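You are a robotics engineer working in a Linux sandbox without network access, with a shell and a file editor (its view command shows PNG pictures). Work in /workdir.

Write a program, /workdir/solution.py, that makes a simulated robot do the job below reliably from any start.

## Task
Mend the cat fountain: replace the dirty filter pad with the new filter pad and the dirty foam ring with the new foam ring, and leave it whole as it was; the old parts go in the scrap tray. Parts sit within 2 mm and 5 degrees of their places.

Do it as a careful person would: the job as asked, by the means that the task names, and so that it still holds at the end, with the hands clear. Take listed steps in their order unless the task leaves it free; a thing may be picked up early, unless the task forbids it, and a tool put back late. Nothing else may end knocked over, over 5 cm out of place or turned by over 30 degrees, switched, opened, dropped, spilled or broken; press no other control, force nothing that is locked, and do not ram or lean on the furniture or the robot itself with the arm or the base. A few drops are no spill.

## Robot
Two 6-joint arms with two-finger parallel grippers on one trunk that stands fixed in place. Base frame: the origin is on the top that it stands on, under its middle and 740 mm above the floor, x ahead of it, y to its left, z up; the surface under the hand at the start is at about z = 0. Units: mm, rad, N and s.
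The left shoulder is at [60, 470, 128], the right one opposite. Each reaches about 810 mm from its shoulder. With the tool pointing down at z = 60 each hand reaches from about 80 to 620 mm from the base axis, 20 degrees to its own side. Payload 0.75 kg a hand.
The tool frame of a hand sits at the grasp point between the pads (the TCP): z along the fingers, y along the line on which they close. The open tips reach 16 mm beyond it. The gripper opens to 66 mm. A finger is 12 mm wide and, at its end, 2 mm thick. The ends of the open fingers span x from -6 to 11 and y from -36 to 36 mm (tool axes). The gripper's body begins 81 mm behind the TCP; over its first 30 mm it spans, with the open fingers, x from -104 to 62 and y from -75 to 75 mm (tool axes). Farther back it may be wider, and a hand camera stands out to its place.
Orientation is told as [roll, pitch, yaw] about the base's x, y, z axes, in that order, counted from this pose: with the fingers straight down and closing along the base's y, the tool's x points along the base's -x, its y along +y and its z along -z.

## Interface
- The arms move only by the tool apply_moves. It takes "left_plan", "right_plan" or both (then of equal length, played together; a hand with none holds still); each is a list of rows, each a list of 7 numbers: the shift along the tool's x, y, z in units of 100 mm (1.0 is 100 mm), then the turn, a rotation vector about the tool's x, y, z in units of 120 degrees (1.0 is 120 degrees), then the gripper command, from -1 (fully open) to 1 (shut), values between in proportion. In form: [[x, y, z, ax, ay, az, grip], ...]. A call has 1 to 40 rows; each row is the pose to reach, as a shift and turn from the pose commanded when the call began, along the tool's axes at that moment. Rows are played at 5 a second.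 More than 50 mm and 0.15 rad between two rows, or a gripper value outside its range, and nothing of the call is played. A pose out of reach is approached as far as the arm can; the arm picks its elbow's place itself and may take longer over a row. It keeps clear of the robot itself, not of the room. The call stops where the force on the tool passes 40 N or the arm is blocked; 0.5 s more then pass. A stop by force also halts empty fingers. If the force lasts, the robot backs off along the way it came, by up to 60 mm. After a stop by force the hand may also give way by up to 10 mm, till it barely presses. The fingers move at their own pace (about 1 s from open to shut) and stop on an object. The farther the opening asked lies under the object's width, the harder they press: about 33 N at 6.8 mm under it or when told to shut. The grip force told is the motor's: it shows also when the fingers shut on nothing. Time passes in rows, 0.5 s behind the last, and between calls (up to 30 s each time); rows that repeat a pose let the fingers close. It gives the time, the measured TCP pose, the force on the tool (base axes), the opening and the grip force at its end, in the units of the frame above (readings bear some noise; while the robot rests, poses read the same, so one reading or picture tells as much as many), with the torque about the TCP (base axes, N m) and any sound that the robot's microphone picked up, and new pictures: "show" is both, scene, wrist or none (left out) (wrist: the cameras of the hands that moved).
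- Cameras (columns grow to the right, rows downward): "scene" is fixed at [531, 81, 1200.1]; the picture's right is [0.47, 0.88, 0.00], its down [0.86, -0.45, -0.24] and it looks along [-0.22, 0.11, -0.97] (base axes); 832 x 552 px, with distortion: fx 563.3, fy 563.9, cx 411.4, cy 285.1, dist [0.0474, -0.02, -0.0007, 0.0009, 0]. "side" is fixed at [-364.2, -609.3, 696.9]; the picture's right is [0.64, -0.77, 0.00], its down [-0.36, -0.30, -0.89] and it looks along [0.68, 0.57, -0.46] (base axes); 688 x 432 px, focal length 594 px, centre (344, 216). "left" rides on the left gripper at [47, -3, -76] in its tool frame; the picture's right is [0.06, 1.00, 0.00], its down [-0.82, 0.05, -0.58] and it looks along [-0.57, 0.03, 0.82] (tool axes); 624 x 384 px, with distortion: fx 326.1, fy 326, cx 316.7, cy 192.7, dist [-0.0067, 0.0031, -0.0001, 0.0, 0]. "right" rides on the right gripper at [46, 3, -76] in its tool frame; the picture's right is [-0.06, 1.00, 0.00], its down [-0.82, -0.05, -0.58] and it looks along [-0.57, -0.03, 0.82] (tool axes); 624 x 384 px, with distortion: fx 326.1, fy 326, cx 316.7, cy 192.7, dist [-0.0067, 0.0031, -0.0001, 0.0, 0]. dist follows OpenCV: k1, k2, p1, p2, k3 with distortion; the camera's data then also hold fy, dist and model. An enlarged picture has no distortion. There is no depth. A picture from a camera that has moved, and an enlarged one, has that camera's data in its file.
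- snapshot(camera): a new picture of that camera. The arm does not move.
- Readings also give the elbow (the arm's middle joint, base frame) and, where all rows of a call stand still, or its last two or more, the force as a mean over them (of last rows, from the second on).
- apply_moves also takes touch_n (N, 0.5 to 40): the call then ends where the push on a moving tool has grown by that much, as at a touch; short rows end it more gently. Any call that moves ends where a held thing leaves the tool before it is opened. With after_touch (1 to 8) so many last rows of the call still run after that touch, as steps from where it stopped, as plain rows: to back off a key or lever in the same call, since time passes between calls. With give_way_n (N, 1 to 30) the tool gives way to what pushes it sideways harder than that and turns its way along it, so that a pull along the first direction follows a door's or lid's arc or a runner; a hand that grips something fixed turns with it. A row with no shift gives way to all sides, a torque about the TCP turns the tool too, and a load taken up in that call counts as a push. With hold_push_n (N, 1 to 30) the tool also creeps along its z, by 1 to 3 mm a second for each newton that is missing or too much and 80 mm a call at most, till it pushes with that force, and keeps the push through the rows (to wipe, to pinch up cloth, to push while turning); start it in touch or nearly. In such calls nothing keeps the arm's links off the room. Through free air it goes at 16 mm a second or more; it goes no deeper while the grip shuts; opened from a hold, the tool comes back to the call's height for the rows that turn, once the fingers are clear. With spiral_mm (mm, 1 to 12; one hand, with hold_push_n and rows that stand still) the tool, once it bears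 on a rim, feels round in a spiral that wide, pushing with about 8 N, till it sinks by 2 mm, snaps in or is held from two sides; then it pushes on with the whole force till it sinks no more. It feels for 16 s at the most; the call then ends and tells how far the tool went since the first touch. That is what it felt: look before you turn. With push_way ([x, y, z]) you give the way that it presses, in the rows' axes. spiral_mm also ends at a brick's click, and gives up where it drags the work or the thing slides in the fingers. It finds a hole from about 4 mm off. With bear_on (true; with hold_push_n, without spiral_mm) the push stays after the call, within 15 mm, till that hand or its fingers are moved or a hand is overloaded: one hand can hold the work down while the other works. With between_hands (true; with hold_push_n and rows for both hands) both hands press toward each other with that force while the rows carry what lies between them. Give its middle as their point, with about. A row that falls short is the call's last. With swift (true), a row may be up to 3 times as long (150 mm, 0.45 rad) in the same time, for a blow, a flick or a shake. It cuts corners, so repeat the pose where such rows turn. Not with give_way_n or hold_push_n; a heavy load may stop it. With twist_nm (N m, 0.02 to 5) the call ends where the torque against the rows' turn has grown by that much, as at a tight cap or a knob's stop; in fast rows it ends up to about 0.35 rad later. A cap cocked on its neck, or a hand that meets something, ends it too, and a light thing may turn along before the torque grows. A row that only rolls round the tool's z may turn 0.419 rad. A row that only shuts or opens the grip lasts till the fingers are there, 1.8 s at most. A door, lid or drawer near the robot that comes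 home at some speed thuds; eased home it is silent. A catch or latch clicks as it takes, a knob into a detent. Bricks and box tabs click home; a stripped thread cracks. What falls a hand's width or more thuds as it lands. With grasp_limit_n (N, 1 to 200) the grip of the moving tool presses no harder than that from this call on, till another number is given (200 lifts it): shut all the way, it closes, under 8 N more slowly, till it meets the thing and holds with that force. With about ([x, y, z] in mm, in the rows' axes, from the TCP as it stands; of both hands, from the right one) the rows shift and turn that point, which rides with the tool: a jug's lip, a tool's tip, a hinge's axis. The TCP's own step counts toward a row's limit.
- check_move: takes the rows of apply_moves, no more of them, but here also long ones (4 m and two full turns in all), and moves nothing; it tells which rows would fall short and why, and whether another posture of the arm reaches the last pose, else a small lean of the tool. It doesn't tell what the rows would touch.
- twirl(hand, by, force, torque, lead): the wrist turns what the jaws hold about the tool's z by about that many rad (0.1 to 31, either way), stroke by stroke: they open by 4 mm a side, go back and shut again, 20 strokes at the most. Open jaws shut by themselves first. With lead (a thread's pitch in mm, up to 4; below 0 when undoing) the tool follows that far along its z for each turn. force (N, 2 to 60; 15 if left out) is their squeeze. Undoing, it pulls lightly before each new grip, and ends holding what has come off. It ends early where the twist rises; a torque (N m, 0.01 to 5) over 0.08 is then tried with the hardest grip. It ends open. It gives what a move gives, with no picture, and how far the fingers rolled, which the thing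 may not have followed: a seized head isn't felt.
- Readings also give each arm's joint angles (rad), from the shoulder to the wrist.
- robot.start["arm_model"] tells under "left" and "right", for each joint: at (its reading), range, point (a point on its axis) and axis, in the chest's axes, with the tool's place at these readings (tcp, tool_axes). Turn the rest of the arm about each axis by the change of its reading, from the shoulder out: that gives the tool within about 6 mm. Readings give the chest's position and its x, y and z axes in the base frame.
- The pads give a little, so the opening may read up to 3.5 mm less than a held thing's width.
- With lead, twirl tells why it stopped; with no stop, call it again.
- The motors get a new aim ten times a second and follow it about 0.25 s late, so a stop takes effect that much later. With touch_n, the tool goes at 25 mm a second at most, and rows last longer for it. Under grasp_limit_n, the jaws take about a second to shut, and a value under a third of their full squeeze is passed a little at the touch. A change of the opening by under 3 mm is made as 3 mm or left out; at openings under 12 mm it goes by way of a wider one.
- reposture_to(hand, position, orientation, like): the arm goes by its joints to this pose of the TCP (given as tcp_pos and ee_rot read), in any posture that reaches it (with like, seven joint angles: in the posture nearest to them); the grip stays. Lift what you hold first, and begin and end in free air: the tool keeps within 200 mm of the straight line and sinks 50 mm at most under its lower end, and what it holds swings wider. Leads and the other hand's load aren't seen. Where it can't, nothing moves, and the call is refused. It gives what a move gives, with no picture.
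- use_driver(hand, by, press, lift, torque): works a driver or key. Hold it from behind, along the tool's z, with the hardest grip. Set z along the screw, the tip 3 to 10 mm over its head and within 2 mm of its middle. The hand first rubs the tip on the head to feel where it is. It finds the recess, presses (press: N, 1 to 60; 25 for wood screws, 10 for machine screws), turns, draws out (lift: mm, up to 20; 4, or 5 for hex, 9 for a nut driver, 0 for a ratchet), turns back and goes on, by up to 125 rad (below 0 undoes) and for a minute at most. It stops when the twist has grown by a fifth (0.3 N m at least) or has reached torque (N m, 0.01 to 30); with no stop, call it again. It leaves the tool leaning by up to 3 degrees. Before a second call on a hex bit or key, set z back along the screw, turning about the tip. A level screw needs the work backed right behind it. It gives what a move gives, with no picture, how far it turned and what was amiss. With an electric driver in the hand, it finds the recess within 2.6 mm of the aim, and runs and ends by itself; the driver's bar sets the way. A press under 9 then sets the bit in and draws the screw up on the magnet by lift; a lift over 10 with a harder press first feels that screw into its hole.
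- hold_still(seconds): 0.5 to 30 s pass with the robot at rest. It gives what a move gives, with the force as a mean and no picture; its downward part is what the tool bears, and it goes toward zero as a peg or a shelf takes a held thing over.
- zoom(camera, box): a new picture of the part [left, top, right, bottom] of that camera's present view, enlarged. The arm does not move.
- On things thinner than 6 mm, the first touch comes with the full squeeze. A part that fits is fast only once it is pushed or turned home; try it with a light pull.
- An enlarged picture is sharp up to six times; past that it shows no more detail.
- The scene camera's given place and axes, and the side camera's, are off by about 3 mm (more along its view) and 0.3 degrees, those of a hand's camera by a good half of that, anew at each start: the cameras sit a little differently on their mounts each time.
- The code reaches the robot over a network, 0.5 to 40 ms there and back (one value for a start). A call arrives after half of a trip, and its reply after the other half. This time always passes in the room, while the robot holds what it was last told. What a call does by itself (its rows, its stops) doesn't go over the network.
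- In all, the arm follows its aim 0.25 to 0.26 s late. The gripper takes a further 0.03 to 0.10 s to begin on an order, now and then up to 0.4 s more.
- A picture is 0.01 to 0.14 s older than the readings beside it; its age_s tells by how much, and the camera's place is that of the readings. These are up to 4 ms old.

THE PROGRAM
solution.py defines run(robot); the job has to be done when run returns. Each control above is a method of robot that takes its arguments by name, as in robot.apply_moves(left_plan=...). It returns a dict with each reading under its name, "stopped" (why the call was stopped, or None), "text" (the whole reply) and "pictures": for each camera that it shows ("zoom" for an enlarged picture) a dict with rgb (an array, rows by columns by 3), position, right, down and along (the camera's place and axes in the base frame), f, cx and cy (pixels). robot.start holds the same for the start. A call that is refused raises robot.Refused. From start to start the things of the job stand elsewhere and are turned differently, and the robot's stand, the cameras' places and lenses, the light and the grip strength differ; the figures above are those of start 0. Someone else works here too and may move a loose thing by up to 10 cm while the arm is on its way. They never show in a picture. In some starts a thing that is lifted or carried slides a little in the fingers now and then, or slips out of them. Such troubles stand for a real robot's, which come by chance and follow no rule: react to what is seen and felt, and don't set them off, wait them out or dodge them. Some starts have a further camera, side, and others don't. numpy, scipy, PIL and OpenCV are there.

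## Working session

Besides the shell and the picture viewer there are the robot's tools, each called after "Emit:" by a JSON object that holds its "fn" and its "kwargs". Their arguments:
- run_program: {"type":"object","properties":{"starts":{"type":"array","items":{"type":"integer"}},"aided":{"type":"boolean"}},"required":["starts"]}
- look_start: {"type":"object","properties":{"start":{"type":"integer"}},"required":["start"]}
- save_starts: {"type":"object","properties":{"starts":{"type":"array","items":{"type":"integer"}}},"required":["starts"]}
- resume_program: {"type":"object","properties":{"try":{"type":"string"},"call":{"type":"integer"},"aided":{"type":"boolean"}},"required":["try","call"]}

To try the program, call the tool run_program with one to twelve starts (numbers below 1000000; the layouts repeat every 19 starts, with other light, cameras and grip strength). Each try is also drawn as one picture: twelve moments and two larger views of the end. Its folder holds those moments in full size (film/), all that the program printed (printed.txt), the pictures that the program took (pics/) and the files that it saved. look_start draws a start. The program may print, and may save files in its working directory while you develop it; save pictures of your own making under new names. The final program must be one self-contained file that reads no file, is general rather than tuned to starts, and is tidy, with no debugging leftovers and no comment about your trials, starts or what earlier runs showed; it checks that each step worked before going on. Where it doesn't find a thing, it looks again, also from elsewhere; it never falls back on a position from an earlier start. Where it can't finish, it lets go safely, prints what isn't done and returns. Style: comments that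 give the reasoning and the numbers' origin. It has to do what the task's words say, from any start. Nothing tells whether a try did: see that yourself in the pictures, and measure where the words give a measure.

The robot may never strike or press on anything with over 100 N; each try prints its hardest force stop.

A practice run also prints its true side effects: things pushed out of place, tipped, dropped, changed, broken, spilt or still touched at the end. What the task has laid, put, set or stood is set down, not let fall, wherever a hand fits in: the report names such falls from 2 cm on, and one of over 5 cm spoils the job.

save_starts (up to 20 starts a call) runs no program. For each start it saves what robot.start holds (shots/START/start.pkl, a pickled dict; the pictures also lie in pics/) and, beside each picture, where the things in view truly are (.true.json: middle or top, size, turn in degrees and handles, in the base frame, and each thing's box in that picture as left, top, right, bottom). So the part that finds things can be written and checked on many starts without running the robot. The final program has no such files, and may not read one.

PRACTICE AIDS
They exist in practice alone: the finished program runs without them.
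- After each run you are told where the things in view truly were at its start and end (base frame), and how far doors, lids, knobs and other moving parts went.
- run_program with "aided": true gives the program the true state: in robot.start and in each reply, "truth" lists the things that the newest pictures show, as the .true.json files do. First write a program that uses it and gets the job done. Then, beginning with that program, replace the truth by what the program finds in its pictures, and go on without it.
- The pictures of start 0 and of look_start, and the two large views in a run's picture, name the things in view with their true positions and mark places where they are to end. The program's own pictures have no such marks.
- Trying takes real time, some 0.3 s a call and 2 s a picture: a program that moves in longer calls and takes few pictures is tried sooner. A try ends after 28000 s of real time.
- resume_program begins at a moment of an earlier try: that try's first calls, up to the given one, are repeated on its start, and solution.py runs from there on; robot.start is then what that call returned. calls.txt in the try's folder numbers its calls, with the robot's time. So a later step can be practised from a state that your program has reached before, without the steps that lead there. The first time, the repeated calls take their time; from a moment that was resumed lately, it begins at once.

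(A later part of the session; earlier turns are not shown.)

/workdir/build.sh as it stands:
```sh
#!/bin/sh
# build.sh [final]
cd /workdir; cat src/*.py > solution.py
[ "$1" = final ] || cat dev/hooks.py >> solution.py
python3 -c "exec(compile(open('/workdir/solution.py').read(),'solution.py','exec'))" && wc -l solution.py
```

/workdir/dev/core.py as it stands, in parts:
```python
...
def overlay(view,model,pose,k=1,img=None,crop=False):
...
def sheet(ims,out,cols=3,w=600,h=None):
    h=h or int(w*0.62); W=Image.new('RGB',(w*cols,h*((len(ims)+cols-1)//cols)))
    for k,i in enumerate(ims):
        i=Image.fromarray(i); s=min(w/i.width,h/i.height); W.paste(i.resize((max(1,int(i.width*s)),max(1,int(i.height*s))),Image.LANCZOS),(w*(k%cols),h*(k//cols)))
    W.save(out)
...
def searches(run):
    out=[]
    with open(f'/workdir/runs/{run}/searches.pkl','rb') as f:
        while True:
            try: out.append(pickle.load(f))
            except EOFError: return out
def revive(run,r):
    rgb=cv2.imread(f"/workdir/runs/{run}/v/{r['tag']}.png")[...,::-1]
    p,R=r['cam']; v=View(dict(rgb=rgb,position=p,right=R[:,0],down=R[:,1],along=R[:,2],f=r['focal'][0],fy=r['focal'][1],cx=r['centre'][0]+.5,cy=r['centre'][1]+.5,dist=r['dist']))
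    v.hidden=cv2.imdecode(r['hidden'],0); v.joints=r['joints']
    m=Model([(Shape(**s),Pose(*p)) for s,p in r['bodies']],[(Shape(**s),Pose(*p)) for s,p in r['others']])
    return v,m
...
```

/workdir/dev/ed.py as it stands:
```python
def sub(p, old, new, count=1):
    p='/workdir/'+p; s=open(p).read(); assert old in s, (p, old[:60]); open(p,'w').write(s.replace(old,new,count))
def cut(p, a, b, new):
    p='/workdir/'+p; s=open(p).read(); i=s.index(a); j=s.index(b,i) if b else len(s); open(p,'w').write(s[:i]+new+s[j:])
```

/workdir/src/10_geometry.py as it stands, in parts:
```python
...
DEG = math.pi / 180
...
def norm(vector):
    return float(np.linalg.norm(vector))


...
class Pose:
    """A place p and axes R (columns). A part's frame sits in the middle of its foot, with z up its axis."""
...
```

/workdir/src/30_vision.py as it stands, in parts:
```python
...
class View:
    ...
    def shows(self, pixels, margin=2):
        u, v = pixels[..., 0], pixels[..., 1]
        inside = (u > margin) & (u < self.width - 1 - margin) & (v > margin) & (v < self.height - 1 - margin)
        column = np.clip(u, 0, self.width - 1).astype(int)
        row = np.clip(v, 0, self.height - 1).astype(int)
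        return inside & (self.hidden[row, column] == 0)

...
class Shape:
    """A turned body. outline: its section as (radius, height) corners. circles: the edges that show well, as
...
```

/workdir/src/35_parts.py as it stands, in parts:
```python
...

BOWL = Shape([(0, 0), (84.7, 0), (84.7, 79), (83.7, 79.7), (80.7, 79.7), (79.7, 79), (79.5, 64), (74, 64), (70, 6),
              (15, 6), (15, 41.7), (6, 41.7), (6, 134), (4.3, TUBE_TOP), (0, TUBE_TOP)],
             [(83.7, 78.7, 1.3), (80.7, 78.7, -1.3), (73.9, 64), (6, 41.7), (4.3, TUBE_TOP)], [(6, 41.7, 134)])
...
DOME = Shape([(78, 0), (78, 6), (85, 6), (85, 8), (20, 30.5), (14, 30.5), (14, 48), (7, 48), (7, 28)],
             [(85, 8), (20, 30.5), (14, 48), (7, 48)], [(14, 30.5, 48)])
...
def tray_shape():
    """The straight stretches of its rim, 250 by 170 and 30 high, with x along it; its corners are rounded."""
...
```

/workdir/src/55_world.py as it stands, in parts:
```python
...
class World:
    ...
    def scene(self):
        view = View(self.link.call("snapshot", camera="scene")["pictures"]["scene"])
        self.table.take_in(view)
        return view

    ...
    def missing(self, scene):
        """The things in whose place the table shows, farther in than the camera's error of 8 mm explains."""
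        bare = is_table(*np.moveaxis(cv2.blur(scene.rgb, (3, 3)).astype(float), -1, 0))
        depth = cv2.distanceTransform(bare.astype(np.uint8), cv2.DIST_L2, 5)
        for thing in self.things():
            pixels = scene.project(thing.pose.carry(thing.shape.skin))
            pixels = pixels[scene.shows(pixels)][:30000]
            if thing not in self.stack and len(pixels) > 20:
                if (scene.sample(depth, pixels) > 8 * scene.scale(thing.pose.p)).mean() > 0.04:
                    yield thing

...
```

View /tmp/m.png

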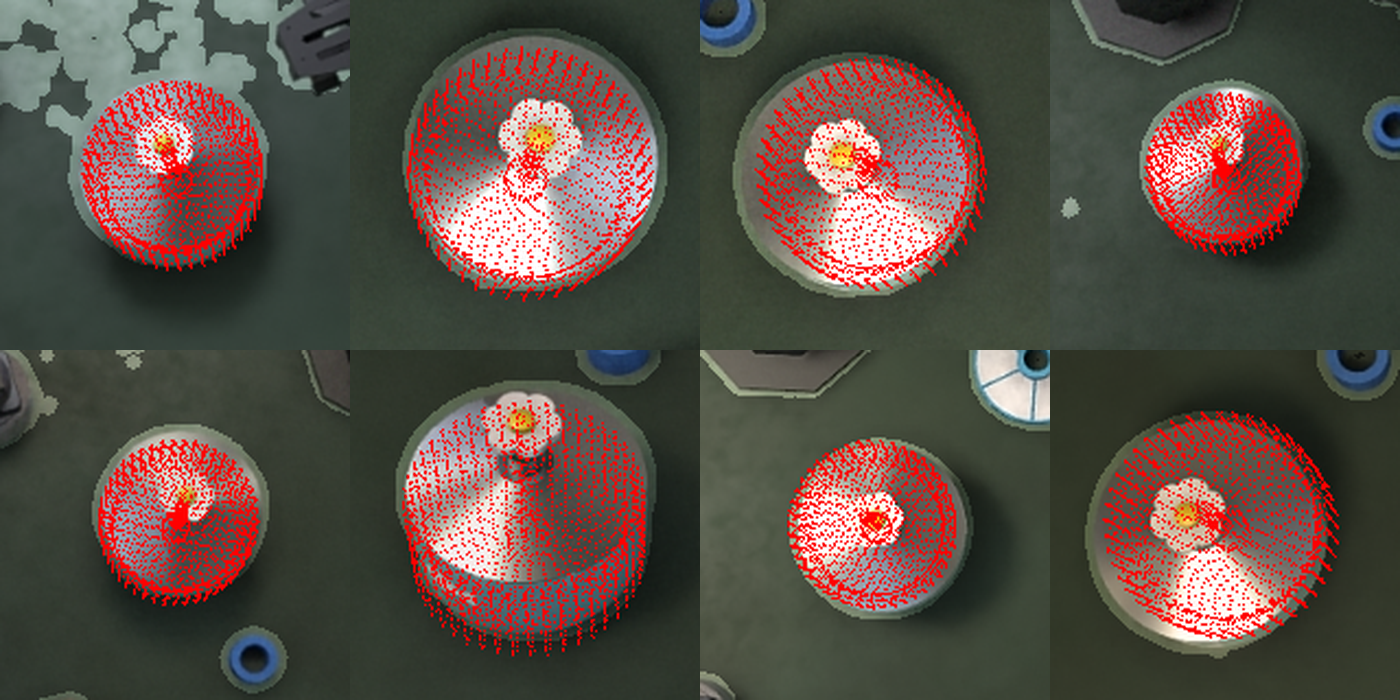

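```bash
cd /workdir && python3 - <<'E'
exec(open('/workdir/dev/ed.py').read())
sub('src/35_parts.py','BOWL = Shape([(0, 0), (84.7, 0), (84.7, 79)','BOWL = Shape([(0, 0), (76, 0), (84.7, 79)')
sub('src/55_world.py',"camera's error of 8 mm explains","camera's error of 11 mm explains")
sub('src/55_world.py',"> 8 * scene.scale","> 11 * scene.scale")
sub('src/55_world.py',"pixels[scene.shows(pixels)][:30000]","pixels[scene.shows(pixels)]")
E
./build.sh; python3 -c "
exec(open('/workdir/dev/core.py').read())
print(len(BOWL.skin),len(tray_shape().skin),len(DOME.skin))"
```

```text
1890 solution.py
8139 6969 3786
```

Emit:
{"fn": "run_program", "kwargs": {"starts": [2,3], "aided": true}}

```text
start 2: the program ran to its end; ended at 467 s after 330 calls; force stops 0; side effects: none; picture: runs/017_start2/film.png
truly, at the start (base frame, mm): cat fountain bowl middle [187.0, 117.0, 69.0], turned -122.0 degrees; foam ring middle [359.0, 326.0, 13.0], turned -87.0 degrees; filter pad middle [286.0, 514.0, 11.0], turned -10.0 degrees; steel dome middle [187.0, 117.0, 98.0], turned -122.0 degrees; flower spout middle [187.0, 117.0, 139.0], turned -122.0 degrees; scrap tray top [440.0, -120.0, 4.0], turned -90.0 degrees; leaflet middle [589.0, 256.0, 133.0], turned -92.0 degrees
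truly, at the end (base frame, mm): cat fountain bowl middle [187.0, 117.0, 69.0], turned -122.0 degrees; foam ring middle [359.0, 326.0, 13.0], turned -87.0 degrees; pump cage middle [233.0, 270.0, 25.0], turned -101.0 degrees; filter holder middle [469.0, 585.0, 17.0], turned -38.0 degrees; filter pad middle [286.0, 514.0, 11.0], turned -10.0 degrees; steel dome middle [377.0, 186.0, 24.0], turned -94.0 degrees; flower spout middle [36.0, 155.0, 17.0], turned 148.0 degrees; dirty filter pad middle [440.0, -161.0, 15.0], turned -170.0 degrees; dirty foam ring middle [187.0, 117.0, 30.0], turned -122.0 degrees; scrap tray top [440.0, -120.0, 4.0], turned -90.0 degrees
Cannot finish: the dirty foam ring is no longer there.
Not done: the dirty foam ring is not in the scrap tray; the new foam ring is not in the fountain; the pump cage is not in the fountain; the filter holder is not in the fountain; the new filter pad is not in the fountain; the steel dome is not in the fountain; the flower spout is not in the fountain.
calls 330 time 466 cpu 32

start 3: the program ran to its end; ended at 440 s after 324 calls; force stops 0; side effects: none; picture: runs/017_start3/film.png
truly, at the start (base frame, mm): cat fountain bowl middle [329.0, 155.0, 69.0], turned -123.0 degrees; foam ring middle [228.0, 360.0, 13.0], turned -32.0 degrees; filter pad middle [340.0, 510.0, 11.0], turned 77.0 degrees; steel dome middle [329.0, 155.0, 98.0], turned -123.0 degrees; flower spout middle [329.0, 155.0, 139.0], turned -123.0 degrees; scrap tray top [440.0, -120.0, 4.0], turned -90.0 degrees; leaflet middle [604.0, 230.0, 133.0], turned -90.0 degrees
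truly, at the end (base frame, mm): cat fountain bowl middle [329.0, 155.0, 69.0], turned -123.0 degrees; foam ring middle [228.0, 360.0, 13.0], turned -32.0 degrees; pump cage middle [201.0, 253.0, 25.0], turned -130.0 degrees; filter holder middle [402.0, 338.0, 17.0], turned -95.0 degrees; filter pad middle [340.0, 510.0, 11.0], turned 77.0 degrees; steel dome middle [31.0, 198.0, 24.0], turned -170.0 degrees; flower spout middle [177.0, 157.0, 17.0], turned -109.0 degrees; dirty filter pad middle [440.0, -160.0, 15.0], turned 170.0 degrees; dirty foam ring middle [329.0, 155.0, 30.0], turned -123.0 degrees; scrap tray top [440.0, -120.0, 4.0], turned -90.0 degrees
Cannot finish: the dirty foam ring is no longer there.
Not done: the dirty foam ring is not in the scrap tray; the new foam ring is not in the fountain; the pump cage is not in the fountain; the filter holder is not in the fountain; the new filter pad is not in the fountain; the steel dome is not in the fountain; the flower spout is not in the fountain.
calls 324 time 440 cpu 28
```

```bash
cd /workdir && dev/ev 017 6; awk '/insist . dirty foam ring/{f=1} f' runs/017_start3/log.txt | head -32 | sed -E 's/^ *([0-9]+) +[0-9.]+ +[0-9]+s/\1/; s/  */ /g; s/\[ /[/g; s/ \]/]/g' | cut -c1-170
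```

```text
== 017_start2 calls 330 time 466 cpu 32
269 !! pick Setback the dirty foam ring is no longer there
278 !! pick Setback the dirty foam ring is no longer there
287 !! pick Setback the dirty foam ring is no longer there
296 !! pick Setback the dirty foam ring is no longer there
305 !! pick Setback the dirty foam ring is no longer there
314 !! pick Setback the dirty foam ring is no longer there
== 017_start3 calls 324 time 440 cpu 28
263 !! pick Setback the dirty foam ring is no longer there
272 !! pick Setback the dirty foam ring is no longer there
281 !! pick Setback the dirty foam ring is no longer there
290 !! pick Setback the dirty foam ring is no longer there
299 !! pick Setback the dirty foam ring is no longer there
308 !! pick Setback the dirty foam ring is no longer there
256 insist . dirty foam ring
256 scrap dirty foam ring
256 fetch left dirty foam ring
256 take_over left dirty foam ring
256 rest right
256 pick left dirty foam ring .
256 locate left dirty foam ring
258 along <H[304.39 196.25 194.47] lean0.0 yaw-49> off[-0.23 -0.29 -1.09] [0.12 0.11 -0.13] F[-7. 7.7 -5.5] w46.3
259 sight left dirty foam ring 20 v066
259 search v066 [<[332.7 158.38 1.03] tilt0.2 yaw-3.3> share0.88 n526] d [0.04 0.48 1.03]
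259 add True [<[332.96 158.07 0.39] tilt0.1 yaw-5.6> share0.89 n383] label23 cost50 n27 place[332.93 157.93]
259 search v066 [<[331.64 159.51 19.44] tilt1.8 yaw-0.8> share0.98 n165] d [-1.28 1.58 2.44]
259 = True <[331.64 159.51 19.44] tilt1.8 yaw-0.8> true[329. 155. 30.] foot17.0 tilt0 yaw-123.0
260 set_fingers (73.0,) -> 66.0 gf0.0
262 along <H[331.4 159.7 174.32] lean24.3 yaw-49> off[0.23 0.35 -2.22] [0.42 0.33 -0.11] F[8.1 -7.9 2.9] w66.0
262 sight left dirty foam ring
263 search v067 [<[331.79 158.09 -0.06] tilt0.2 yaw-0.2> share0.72 n208] d [-1.14 0.16 -0.06]
263 add True [<[331.85 157.98 -0.17] tilt0.2 yaw-0.2> share0.71 n201] label23 cost55 n28 place[332.68 157.82]
263 search v067 [<[331.4 159.4 19.44] tilt1.8 yaw-0.8> share0.00 n0] d [0. 0. 0.]
263 = False <[331.4 159.4 19.44] tilt1.8 yaw-0.8> true[329. 155. 30.] foot17.0 tilt0 yaw-123.0
263 !! pick Setback the dirty foam ring is no longer there
263 !! fetch Setback the dirty foam ring is no longer there
263 !! scrap Setback the dirty foam ring is no longer there
265 recover
265 rise left
265 rise right
265 scrap dirty foam ring
265 fetch left dirty foam ring
265 take_over left dirty foam ring
265 rest right
265 pick left dirty foam ring .
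265 locate left dirty foam ring
```

```bash
cd /workdir && cat > /tmp/a.py <<'E'
exec(open('/workdir/dev/core.py').read())
names={(11.5,0):('flower',122),(78,6):('dome',74),(69,0):('pad',67.5),(77.4,0):('holder',64),(29.8,0):('cage',11.7),(25.5,0):('ring',17)}
out={}
for run in ('017_start2','017_start3'):
    for r in searches(run):
        if r['k'].get('depths')==(-4,0) and r['count']:
            n,z=names[r['bodies'][0][0]['outline'][1]]; p=Pose(*r['pose'])
            out.setdefault((n,run[-1]),[]).append(f"{p.p[2]-z:+.1f}/{p.tilt/DEG:.1f}({r['share']:.2f},{r['count']},d{norm(r['cam'][0]-p.p):.0f})")
for k,v in sorted(out.items()): print(k,*v[:4])
run='017_start3'; S=searches(run); ims=[]
for t in ('v066','v067'):
    r=[r for r in S if r['tag']==t][-1]; v,m=revive(run,r); ims.append(overlay(v,m,Pose(*r['pose']),2))
sheet(ims,'/tmp/m.png',2,800)
E
python3 /tmp/a.py
```

```text
('cage', '2') +3.3/0.7(0.91,207,d278) +2.1/0.7(0.98,169,d243) -0.5/0.1(0.95,152,d176)
('cage', '3') +3.0/1.1(0.87,196,d274) +2.3/1.1(0.95,164,d243) +0.9/0.7(0.90,188,d176)
('dome', '2') +0.1/0.1(0.94,208,d246) +0.0/0.2(0.90,166,d182)
('dome', '3') -0.1/0.1(0.92,207,d248) +0.5/0.1(0.90,167,d182)
('flower', '2') +1.2/1.1(0.95,129,d210) +0.1/0.5(0.90,121,d154)
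('flower', '3') +0.5/5.2(0.70,95,d211) -0.3/4.0(0.66,89,d155)
('holder', '2') -0.3/0.2(0.94,647,d238) -0.1/0.1(0.98,465,d193) -0.3/0.1(0.97,403,d151)
('holder', '3') -0.4/0.1(0.97,678,d239) -0.2/0.1(0.97,447,d193) -0.0/0.1(0.97,410,d151)
('pad', '2') +0.1/0.3(0.96,468,d235) +0.7/0.3(0.98,367,d189) +0.7/0.3(0.94,307,d145)
('pad', '3') -0.0/0.5(0.91,438,d234) +0.8/0.3(0.97,357,d188) +0.7/0.4(0.93,308,d145)
('ring', '2') +2.6/1.4(0.97,163,d267) +1.8/1.7(0.96,163,d270) +1.6/1.8(0.97,164,d270) +2.8/1.4(0.95,162,d269)
('ring', '3') +2.4/1.8(0.98,165,d268) +5.3/1.5(0.97,165,d267) +7.9/1.7(0.98,168,d263) +7.9/1.5(0.98,166,d266)
```

View /tmp/m.png

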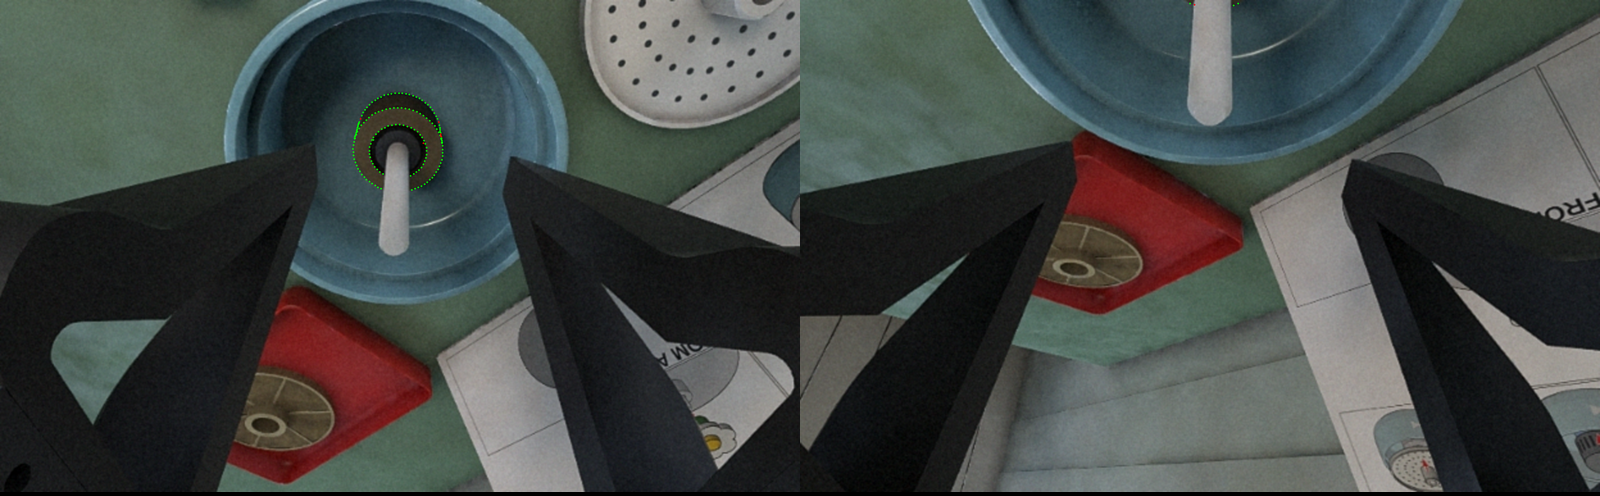

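```bash
cd /workdir && ls && wc -l src/*.py dev/hooks.py && cat src/55_world.py
```

```text
build.sh
dev
pics
runs
shots
solution.py
src
start0
  158 src/10_geometry.py
  301 src/30_vision.py
  125 src/35_parts.py
  341 src/40_arm.py
  106 src/50_table.py
  266 src/55_world.py
  489 src/60_job.py
  104 dev/hooks.py
 1890 total


# ---------------------------------------------------------------- what is known of the things

SEEN = 0.57     # the least share of its edges that a thing shows when it is there; look-alikes stay under it
FEW = 40        # fewer edge points than this prove nothing


def is_found(seen):
    return seen.share > SEEN and seen.count > FEW


def attitudes(tilts, step):
    """Axes that are tilted by these angles, to all sides, about step apart (degrees)."""
    sides = [np.arange(0, 1, 1 / max(1, round(360 * math.sin(tilt * DEG) / step))) for tilt in tilts]
    return [turn(tilt * DEG * heading(2 * math.pi * side)) for tilt, ring in zip(tilts, sides) for side in ring]


def likeliest(view, model, poses, tile, keep):
    """Slides the model's image over a tile round each of these poses, and gives the best few that differ."""
    found = []
    for pose in poses:
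        middle = pose.at(model.middle)
        if view.shows(view.project(middle), -0.5 * tile * view.scale(middle)):
            for spin in np.arange(3 if model.period else 1) / 3 * model.period:
                spun = pose.spun(spin)
                for score, ray in slid(view, model, spun, 0.75 * tile, 1):
                    there = view.camera.p + ray * (middle[2] - view.camera.p[2]) / min(ray[2], -0.05)
                    found.append((score, spun.moved(there - middle)))
    best = []
    for _, pose in sorted(found, key=lambda item: -item[0]):
        if len(best) < keep and all(norm(pose.at(50) - other.at(50)) > 15 for other in best):
            best.append(pose)
    return best


class World:
    def __init__(self, link, shoulders):
        self.link, self.table = link, Table(shoulders)
        self.bowl, self.tray = Thing("fountain", BOWL), Thing("scrap tray", tray_shape(), spread(2, 10, 3))
        self.old_ring, self.new_ring = ring_part("dirty foam ring", True), ring_part("new foam ring", False)
        self.old_pad, self.new_pad = pad_part("dirty filter pad", True), pad_part("new filter pad", False)
        self.cage = Part("pump cage", CAGE, 11.7, 47, 24, (TUBE_TOP - 35, 43))
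        self.holder = Part("filter holder", holder_shape(), 64, 24, 27, (TUBE_TOP, 80))
        self.dome = Part("steel dome", DOME, 74, 41, 28, (TUBE_TOP - 28, 80))
        self.flower = Part("flower spout", flower_shape(), 122, 23, 52, (TUBE_TOP,), notched=True)
        self.stack = [self.old_ring, self.cage, self.holder, self.old_pad, self.dome, self.flower]  # bottom first
        self.mended = [self.new_ring, self.cage, self.holder, self.new_pad, self.dome, self.flower]
        self.parts = self.stack + [self.new_ring, self.new_pad]

    # ------------------------------------------------------------ where things are

    def things(self, but=None):
        """All that has a known place; a part that is held or lost has none."""
        return [thing for thing in [self.bowl, self.tray] + self.parts if thing.pose and thing is not but]

    def heights(self, margin, but=None):
        return self.table.heights(self.things(but), margin)

    def in_tray(self, point, margin=0):
        return bool(self.tray.pose) and all(np.abs(self.tray.pose.inverse().carry(point)[:2]) < TRAY_HALF - margin)

    def level(self, thing, point):
        """The height of the thing's foot when it stands properly at this point."""
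        if thing in self.stack:
            return thing.seat
        return TRAY_FLOOR if thing in self.parts and self.in_tray(point) else 0.0

    def stands(self, part):
        """It stands on the table itself."""
        return bool(part.pose) and part not in self.stack and part.pose.tilt < 3 * DEG and abs(part.pose.p[2]) < 3

    def sits(self, part, pose=None):
        """It is in the fountain, with a margin to the 2 mm and 5 degrees that are asked for."""
        pose = pose or part.pose
        return (part in self.stack and abs(pose.p[2] - part.seat) < 1.6 and pose.tilt < 3.5 * DEG
                and apart(pose.p, self.bowl.pose.p) < 2)

    def is_scrapped(self, part):
        """All of it is inside the tray's rim."""
        return bool(part.pose) and all(self.in_tray(point) for point in part.pose.carry(part.shape.skin[::7]))

    def showing(self):
        """The fountain's parts from the top down, as far as any shows: the dome and the holder cover the rest."""
        parts = []
        for part in self.stack[::-1]:
            parts.append(part)
            if part in (self.dome, self.holder):
                break
        return parts

    def top(self):
        return self.stack[-1] if self.stack else self.bowl

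    def fountain(self):
        """The bowl and the parts that show in it, as one body."""
        return [(BOWL, Pose())] + [(part.shape, Pose().raised(part.seat)) for part in self.showing()]

    def around(self, point, but=(), arm=None):
        """The (shape, pose) of all that may hide a thing at this point."""
        covered = [part for part in self.stack if part not in self.showing()]
        others = [(thing.shape, thing.pose) for thing in self.things()
                  if thing not in (self.tray, *covered, *but) and apart(thing.pose.p, point) < 200]
        return others + ([(arm.held.shape, arm.pose() * arm.grip)] if arm and arm.held else [])

    def model(self, thing, arm=None):
        return Model([(thing.shape, Pose())], self.around(thing.pose.p, [thing], arm))

    def stand(self, thing, xy, yaw=None):
        """Enters the thing as upright at xy. Its marks tell its turn only within their period; the rest is known
        from how it was moved. The fountain takes its parts along."""
        old = thing.pose.yaw if thing.pose else 0.0
        if yaw is None or thing.shape.period is None:
            yaw = old
        else:
            yaw = old + wrap(yaw - old, thing.shape.period)
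        pose = standing(xy, self.level(thing, np.r_[xy[:2], 0]), yaw)
        for part in self.stack if thing is self.bowl else ():
            part.pose = part.pose.moved(pose.p - thing.pose.p) if part.pose else pose.raised(part.seat)
        thing.pose = pose

    def lose(self, part, point):
        if part in self.stack:
            self.stack.remove(part)
        part.pose, part.lost_at = None, point
        part.touched()

    # ------------------------------------------------------------ measuring from a hand

    def enter(self, arm, view, thing, seen, height):
        """Hands a sighting to the arm's calibration. If it does not fit, the thing has been moved; if it does not
        fit as a moved thing either, it does not stand upright at that height."""
        for _ in range(2):
            if arm.calibration.add(view.joints, seen, thing, height):
                for known in self.things():
                    if arm.has_measured(known):
                        self.stand(known, arm.calibration.places[known.label])
                arm.placed(view)
                return True
            thing.touched()
        return False

    def sight(self, arm, thing, reach=12, view=None):
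        """Looks from the hand for the thing, within reach mm of its known place. Tells whether it is there."""
        view = view or arm.look()
        doubt, depths = spread(4, 2, 1.2), (0,)
        if len(arm.calibration.records) == 0:       # the hand may be 25 mm and 6 degrees from where it is read
            doubt, depths, reach = spread(15, 10, 6), (-15, 0, 15), 45
        elif len(arm.calibration.records) < 3 or thing.pose.tilt > DEG:
            doubt, depths, reach = spread(6, 5, 3), (-6, 0, 6), max(reach, 20)
        if thing is self.bowl or thing in self.stack:
            model = Model(self.fountain(), self.around(self.bowl.pose.p, [self.bowl] + self.stack, arm))
            seen = search(view, model, self.bowl.pose, doubt, reach, depths, spins=3)
            measured = is_found(seen) and self.sight_bowl(arm, view, model, seen.pose)
            return measured if thing is self.bowl else self.sight_inside(arm, view, thing)
        seen = search(view, self.model(thing, arm), thing.pose, doubt, reach, depths, spins=3)
        if not is_found(seen) or not thing.looks_right(view, seen.pose):
            return False
        if seen.pose.tilt < 15 * DEG and self.enter(arm, view, thing, seen, self.level(thing, seen.pose.p)):
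            self.stand(thing, thing.pose.p, seen.pose.yaw)
        else:
            thing.pose = seen.pose
            thing.touched()
        return True

    def sight_bowl(self, arm, view, fountain, foot):
        """The parts may each sit 1 mm off the tube's axis, so the largest body that shows is fitted by itself."""
        body, height = (DOME, self.dome.seat) if self.dome in self.stack else (BOWL, 0)
        covers = [(shape, foot * place) for shape, place in fountain.bodies if shape is not body]
        seen = fit(view, Model([(body, Pose())], covers + fountain.others), foot * Pose().raised(height),
                   spread(2, 2, 1.5), blur=2.5)
        return is_found(seen) and self.enter(arm, view, self.bowl, seen, height)

    def sight_inside(self, arm, view, part):
        """Measures the fountain's topmost part by itself, and leaves it free to be high or askew."""
        model = self.model(part, arm)
        seen = search(view, model, part.pose, spread(2, 3, 3), 5, depths=(-4, 0), spins=3)
        if not is_found(seen):
            return False
        if self.sits(part, seen.pose):
            seen = fit(view, model, standing(seen.pose.p, part.seat, seen.pose.yaw), spread(1.5, 0.3, 0.3, 3), 1.5)
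            self.stand(part, seen.pose.p, seen.pose.yaw)
        else:
            part.pose = seen.pose
        return True

    # ------------------------------------------------------------ finding things

    def scene(self):
        view = View(self.link.call("snapshot", camera="scene")["pictures"]["scene"])
        self.table.take_in(view)
        return view

    def close_up(self, view, point, radius):
        """The scene enlarged round this point: three halves as wide as high, and sharp up to six times."""
        if view.joints is not None:
            return view
        half = max((radius + 25) * view.scale(point), view.height / 10) * np.array([1.5, 1.0])
        middle = np.clip(view.project(point), half, [view.width, view.height] - half)
        box = np.r_[middle - half, middle + half]
        return View(self.link.call("zoom", camera="scene", box=box.tolist())["pictures"]["zoom"])

    def missing(self, scene):
        """The things in whose place the table shows, farther in than the camera's error of 11 mm explains."""
        bare = is_table(*np.moveaxis(cv2.blur(scene.rgb, (3, 3)).astype(float), -1, 0))
        depth = cv2.distanceTransform(bare.astype(np.uint8), cv2.DIST_L2, 5)
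        for thing in self.things():
            pixels = scene.project(thing.pose.carry(thing.shape.skin))
            pixels = pixels[scene.shows(pixels)]
            if thing not in self.stack and len(pixels) > 20:
                if (scene.sample(depth, pixels) > 11 * scene.scale(thing.pose.p)).mean() > 0.04:
                    yield thing

    def is_taken(self, point, thing):
        """Another thing is known to be there, and the picture shows that one."""
        return any(apart(other.pose.p, point) < other.shape.radius for other in self.things(but=thing)
                   if other is not self.tray and other not in self.stack)

    def discover(self, view, thing):
        """Searches the whole picture for the thing, standing upright, and enters its place. Tells if it is there."""
        model = Model(self.fountain() if thing is self.bowl else [(thing.shape, Pose())])
        if thing is self.tray:
            guesses = [guess for guess in [self.table.tray_in(view)] if guess]
        else:
            tile, points = self.table.tiles(view)
            poses = [Pose(point) for point in points]
            guesses = [guess for guess in likeliest(view, model, poses, tile, 8) if not self.is_taken(guess.p, thing)]
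        for guess in guesses[:4]:
            close = self.close_up(view, guess.at(model.middle), thing.shape.radius)
            seen = search(close, model, guess, spread(8, 3, 0.5), 20, spins=4, tries=5)
            if is_found(seen) and thing.looks_right(close, seen.pose):
                thing.touched()
                self.stand(thing, seen.pose.p, seen.pose.yaw)
                self.table.lies_under(thing)
                return True
        return False

    def resting_poses(self, part, points, tilts):
        """The part at these tilts over these points: on the table, on what stands there, and on the tube."""
        heights, middle = self.heights(0), part.shape.height / 2 * UP
        for axes in attitudes(tilts, 12 if part.shape.radius > 50 else 20):
            skin = (part.shape.skin[::5] - middle) @ axes.T
            for point in points:
                table, top = -skin[:, 2].min(), -self.table.clearance(skin + point, heights)
                for z in (table, top) if top > table + 10 else (table,):
                    yield Pose(point + z * UP - axes @ middle, axes)
            if axes[2, 2] > math.cos(25 * DEG):
                for z in np.arange(part.seat, TUBE_TOP, 10):
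                    yield Pose(self.bowl.pose.at(z) + middle - axes @ middle, axes)

    def trace(self, view, part, tilts, radius):
        """Searches for a fallen part within radius of where it was lost, and enters its pose."""
        tile, points = self.table.tiles(view)
        poses = self.resting_poses(part, [point for point in points if apart(point, part.lost_at) < radius], tilts)
        bodies, sightings = [(part.shape, Pose())], []
        for guess in likeliest(view, Model(bodies), poses, tile, 12):
            close = self.close_up(view, guess.p, part.shape.radius + 15)
            seen = search(close, Model(bodies, self.around(guess.p)), guess, spread(8, 8, 8, 20), 15, (-8, 0, 8), 2)
            if seen.share > 0.65 and is_found(seen) and part.looks_right(close, seen.pose):
                sightings.append(seen)
        if not sightings:
            return False
        part.pose = max(sightings, key=lambda seen: seen.merit).pose
        if apart(part.pose.at(part.pinch), self.bowl.pose.p) < 12 and part.pose.p[2] < TUBE_TOP:
            self.stack.append(part)
        return True
```

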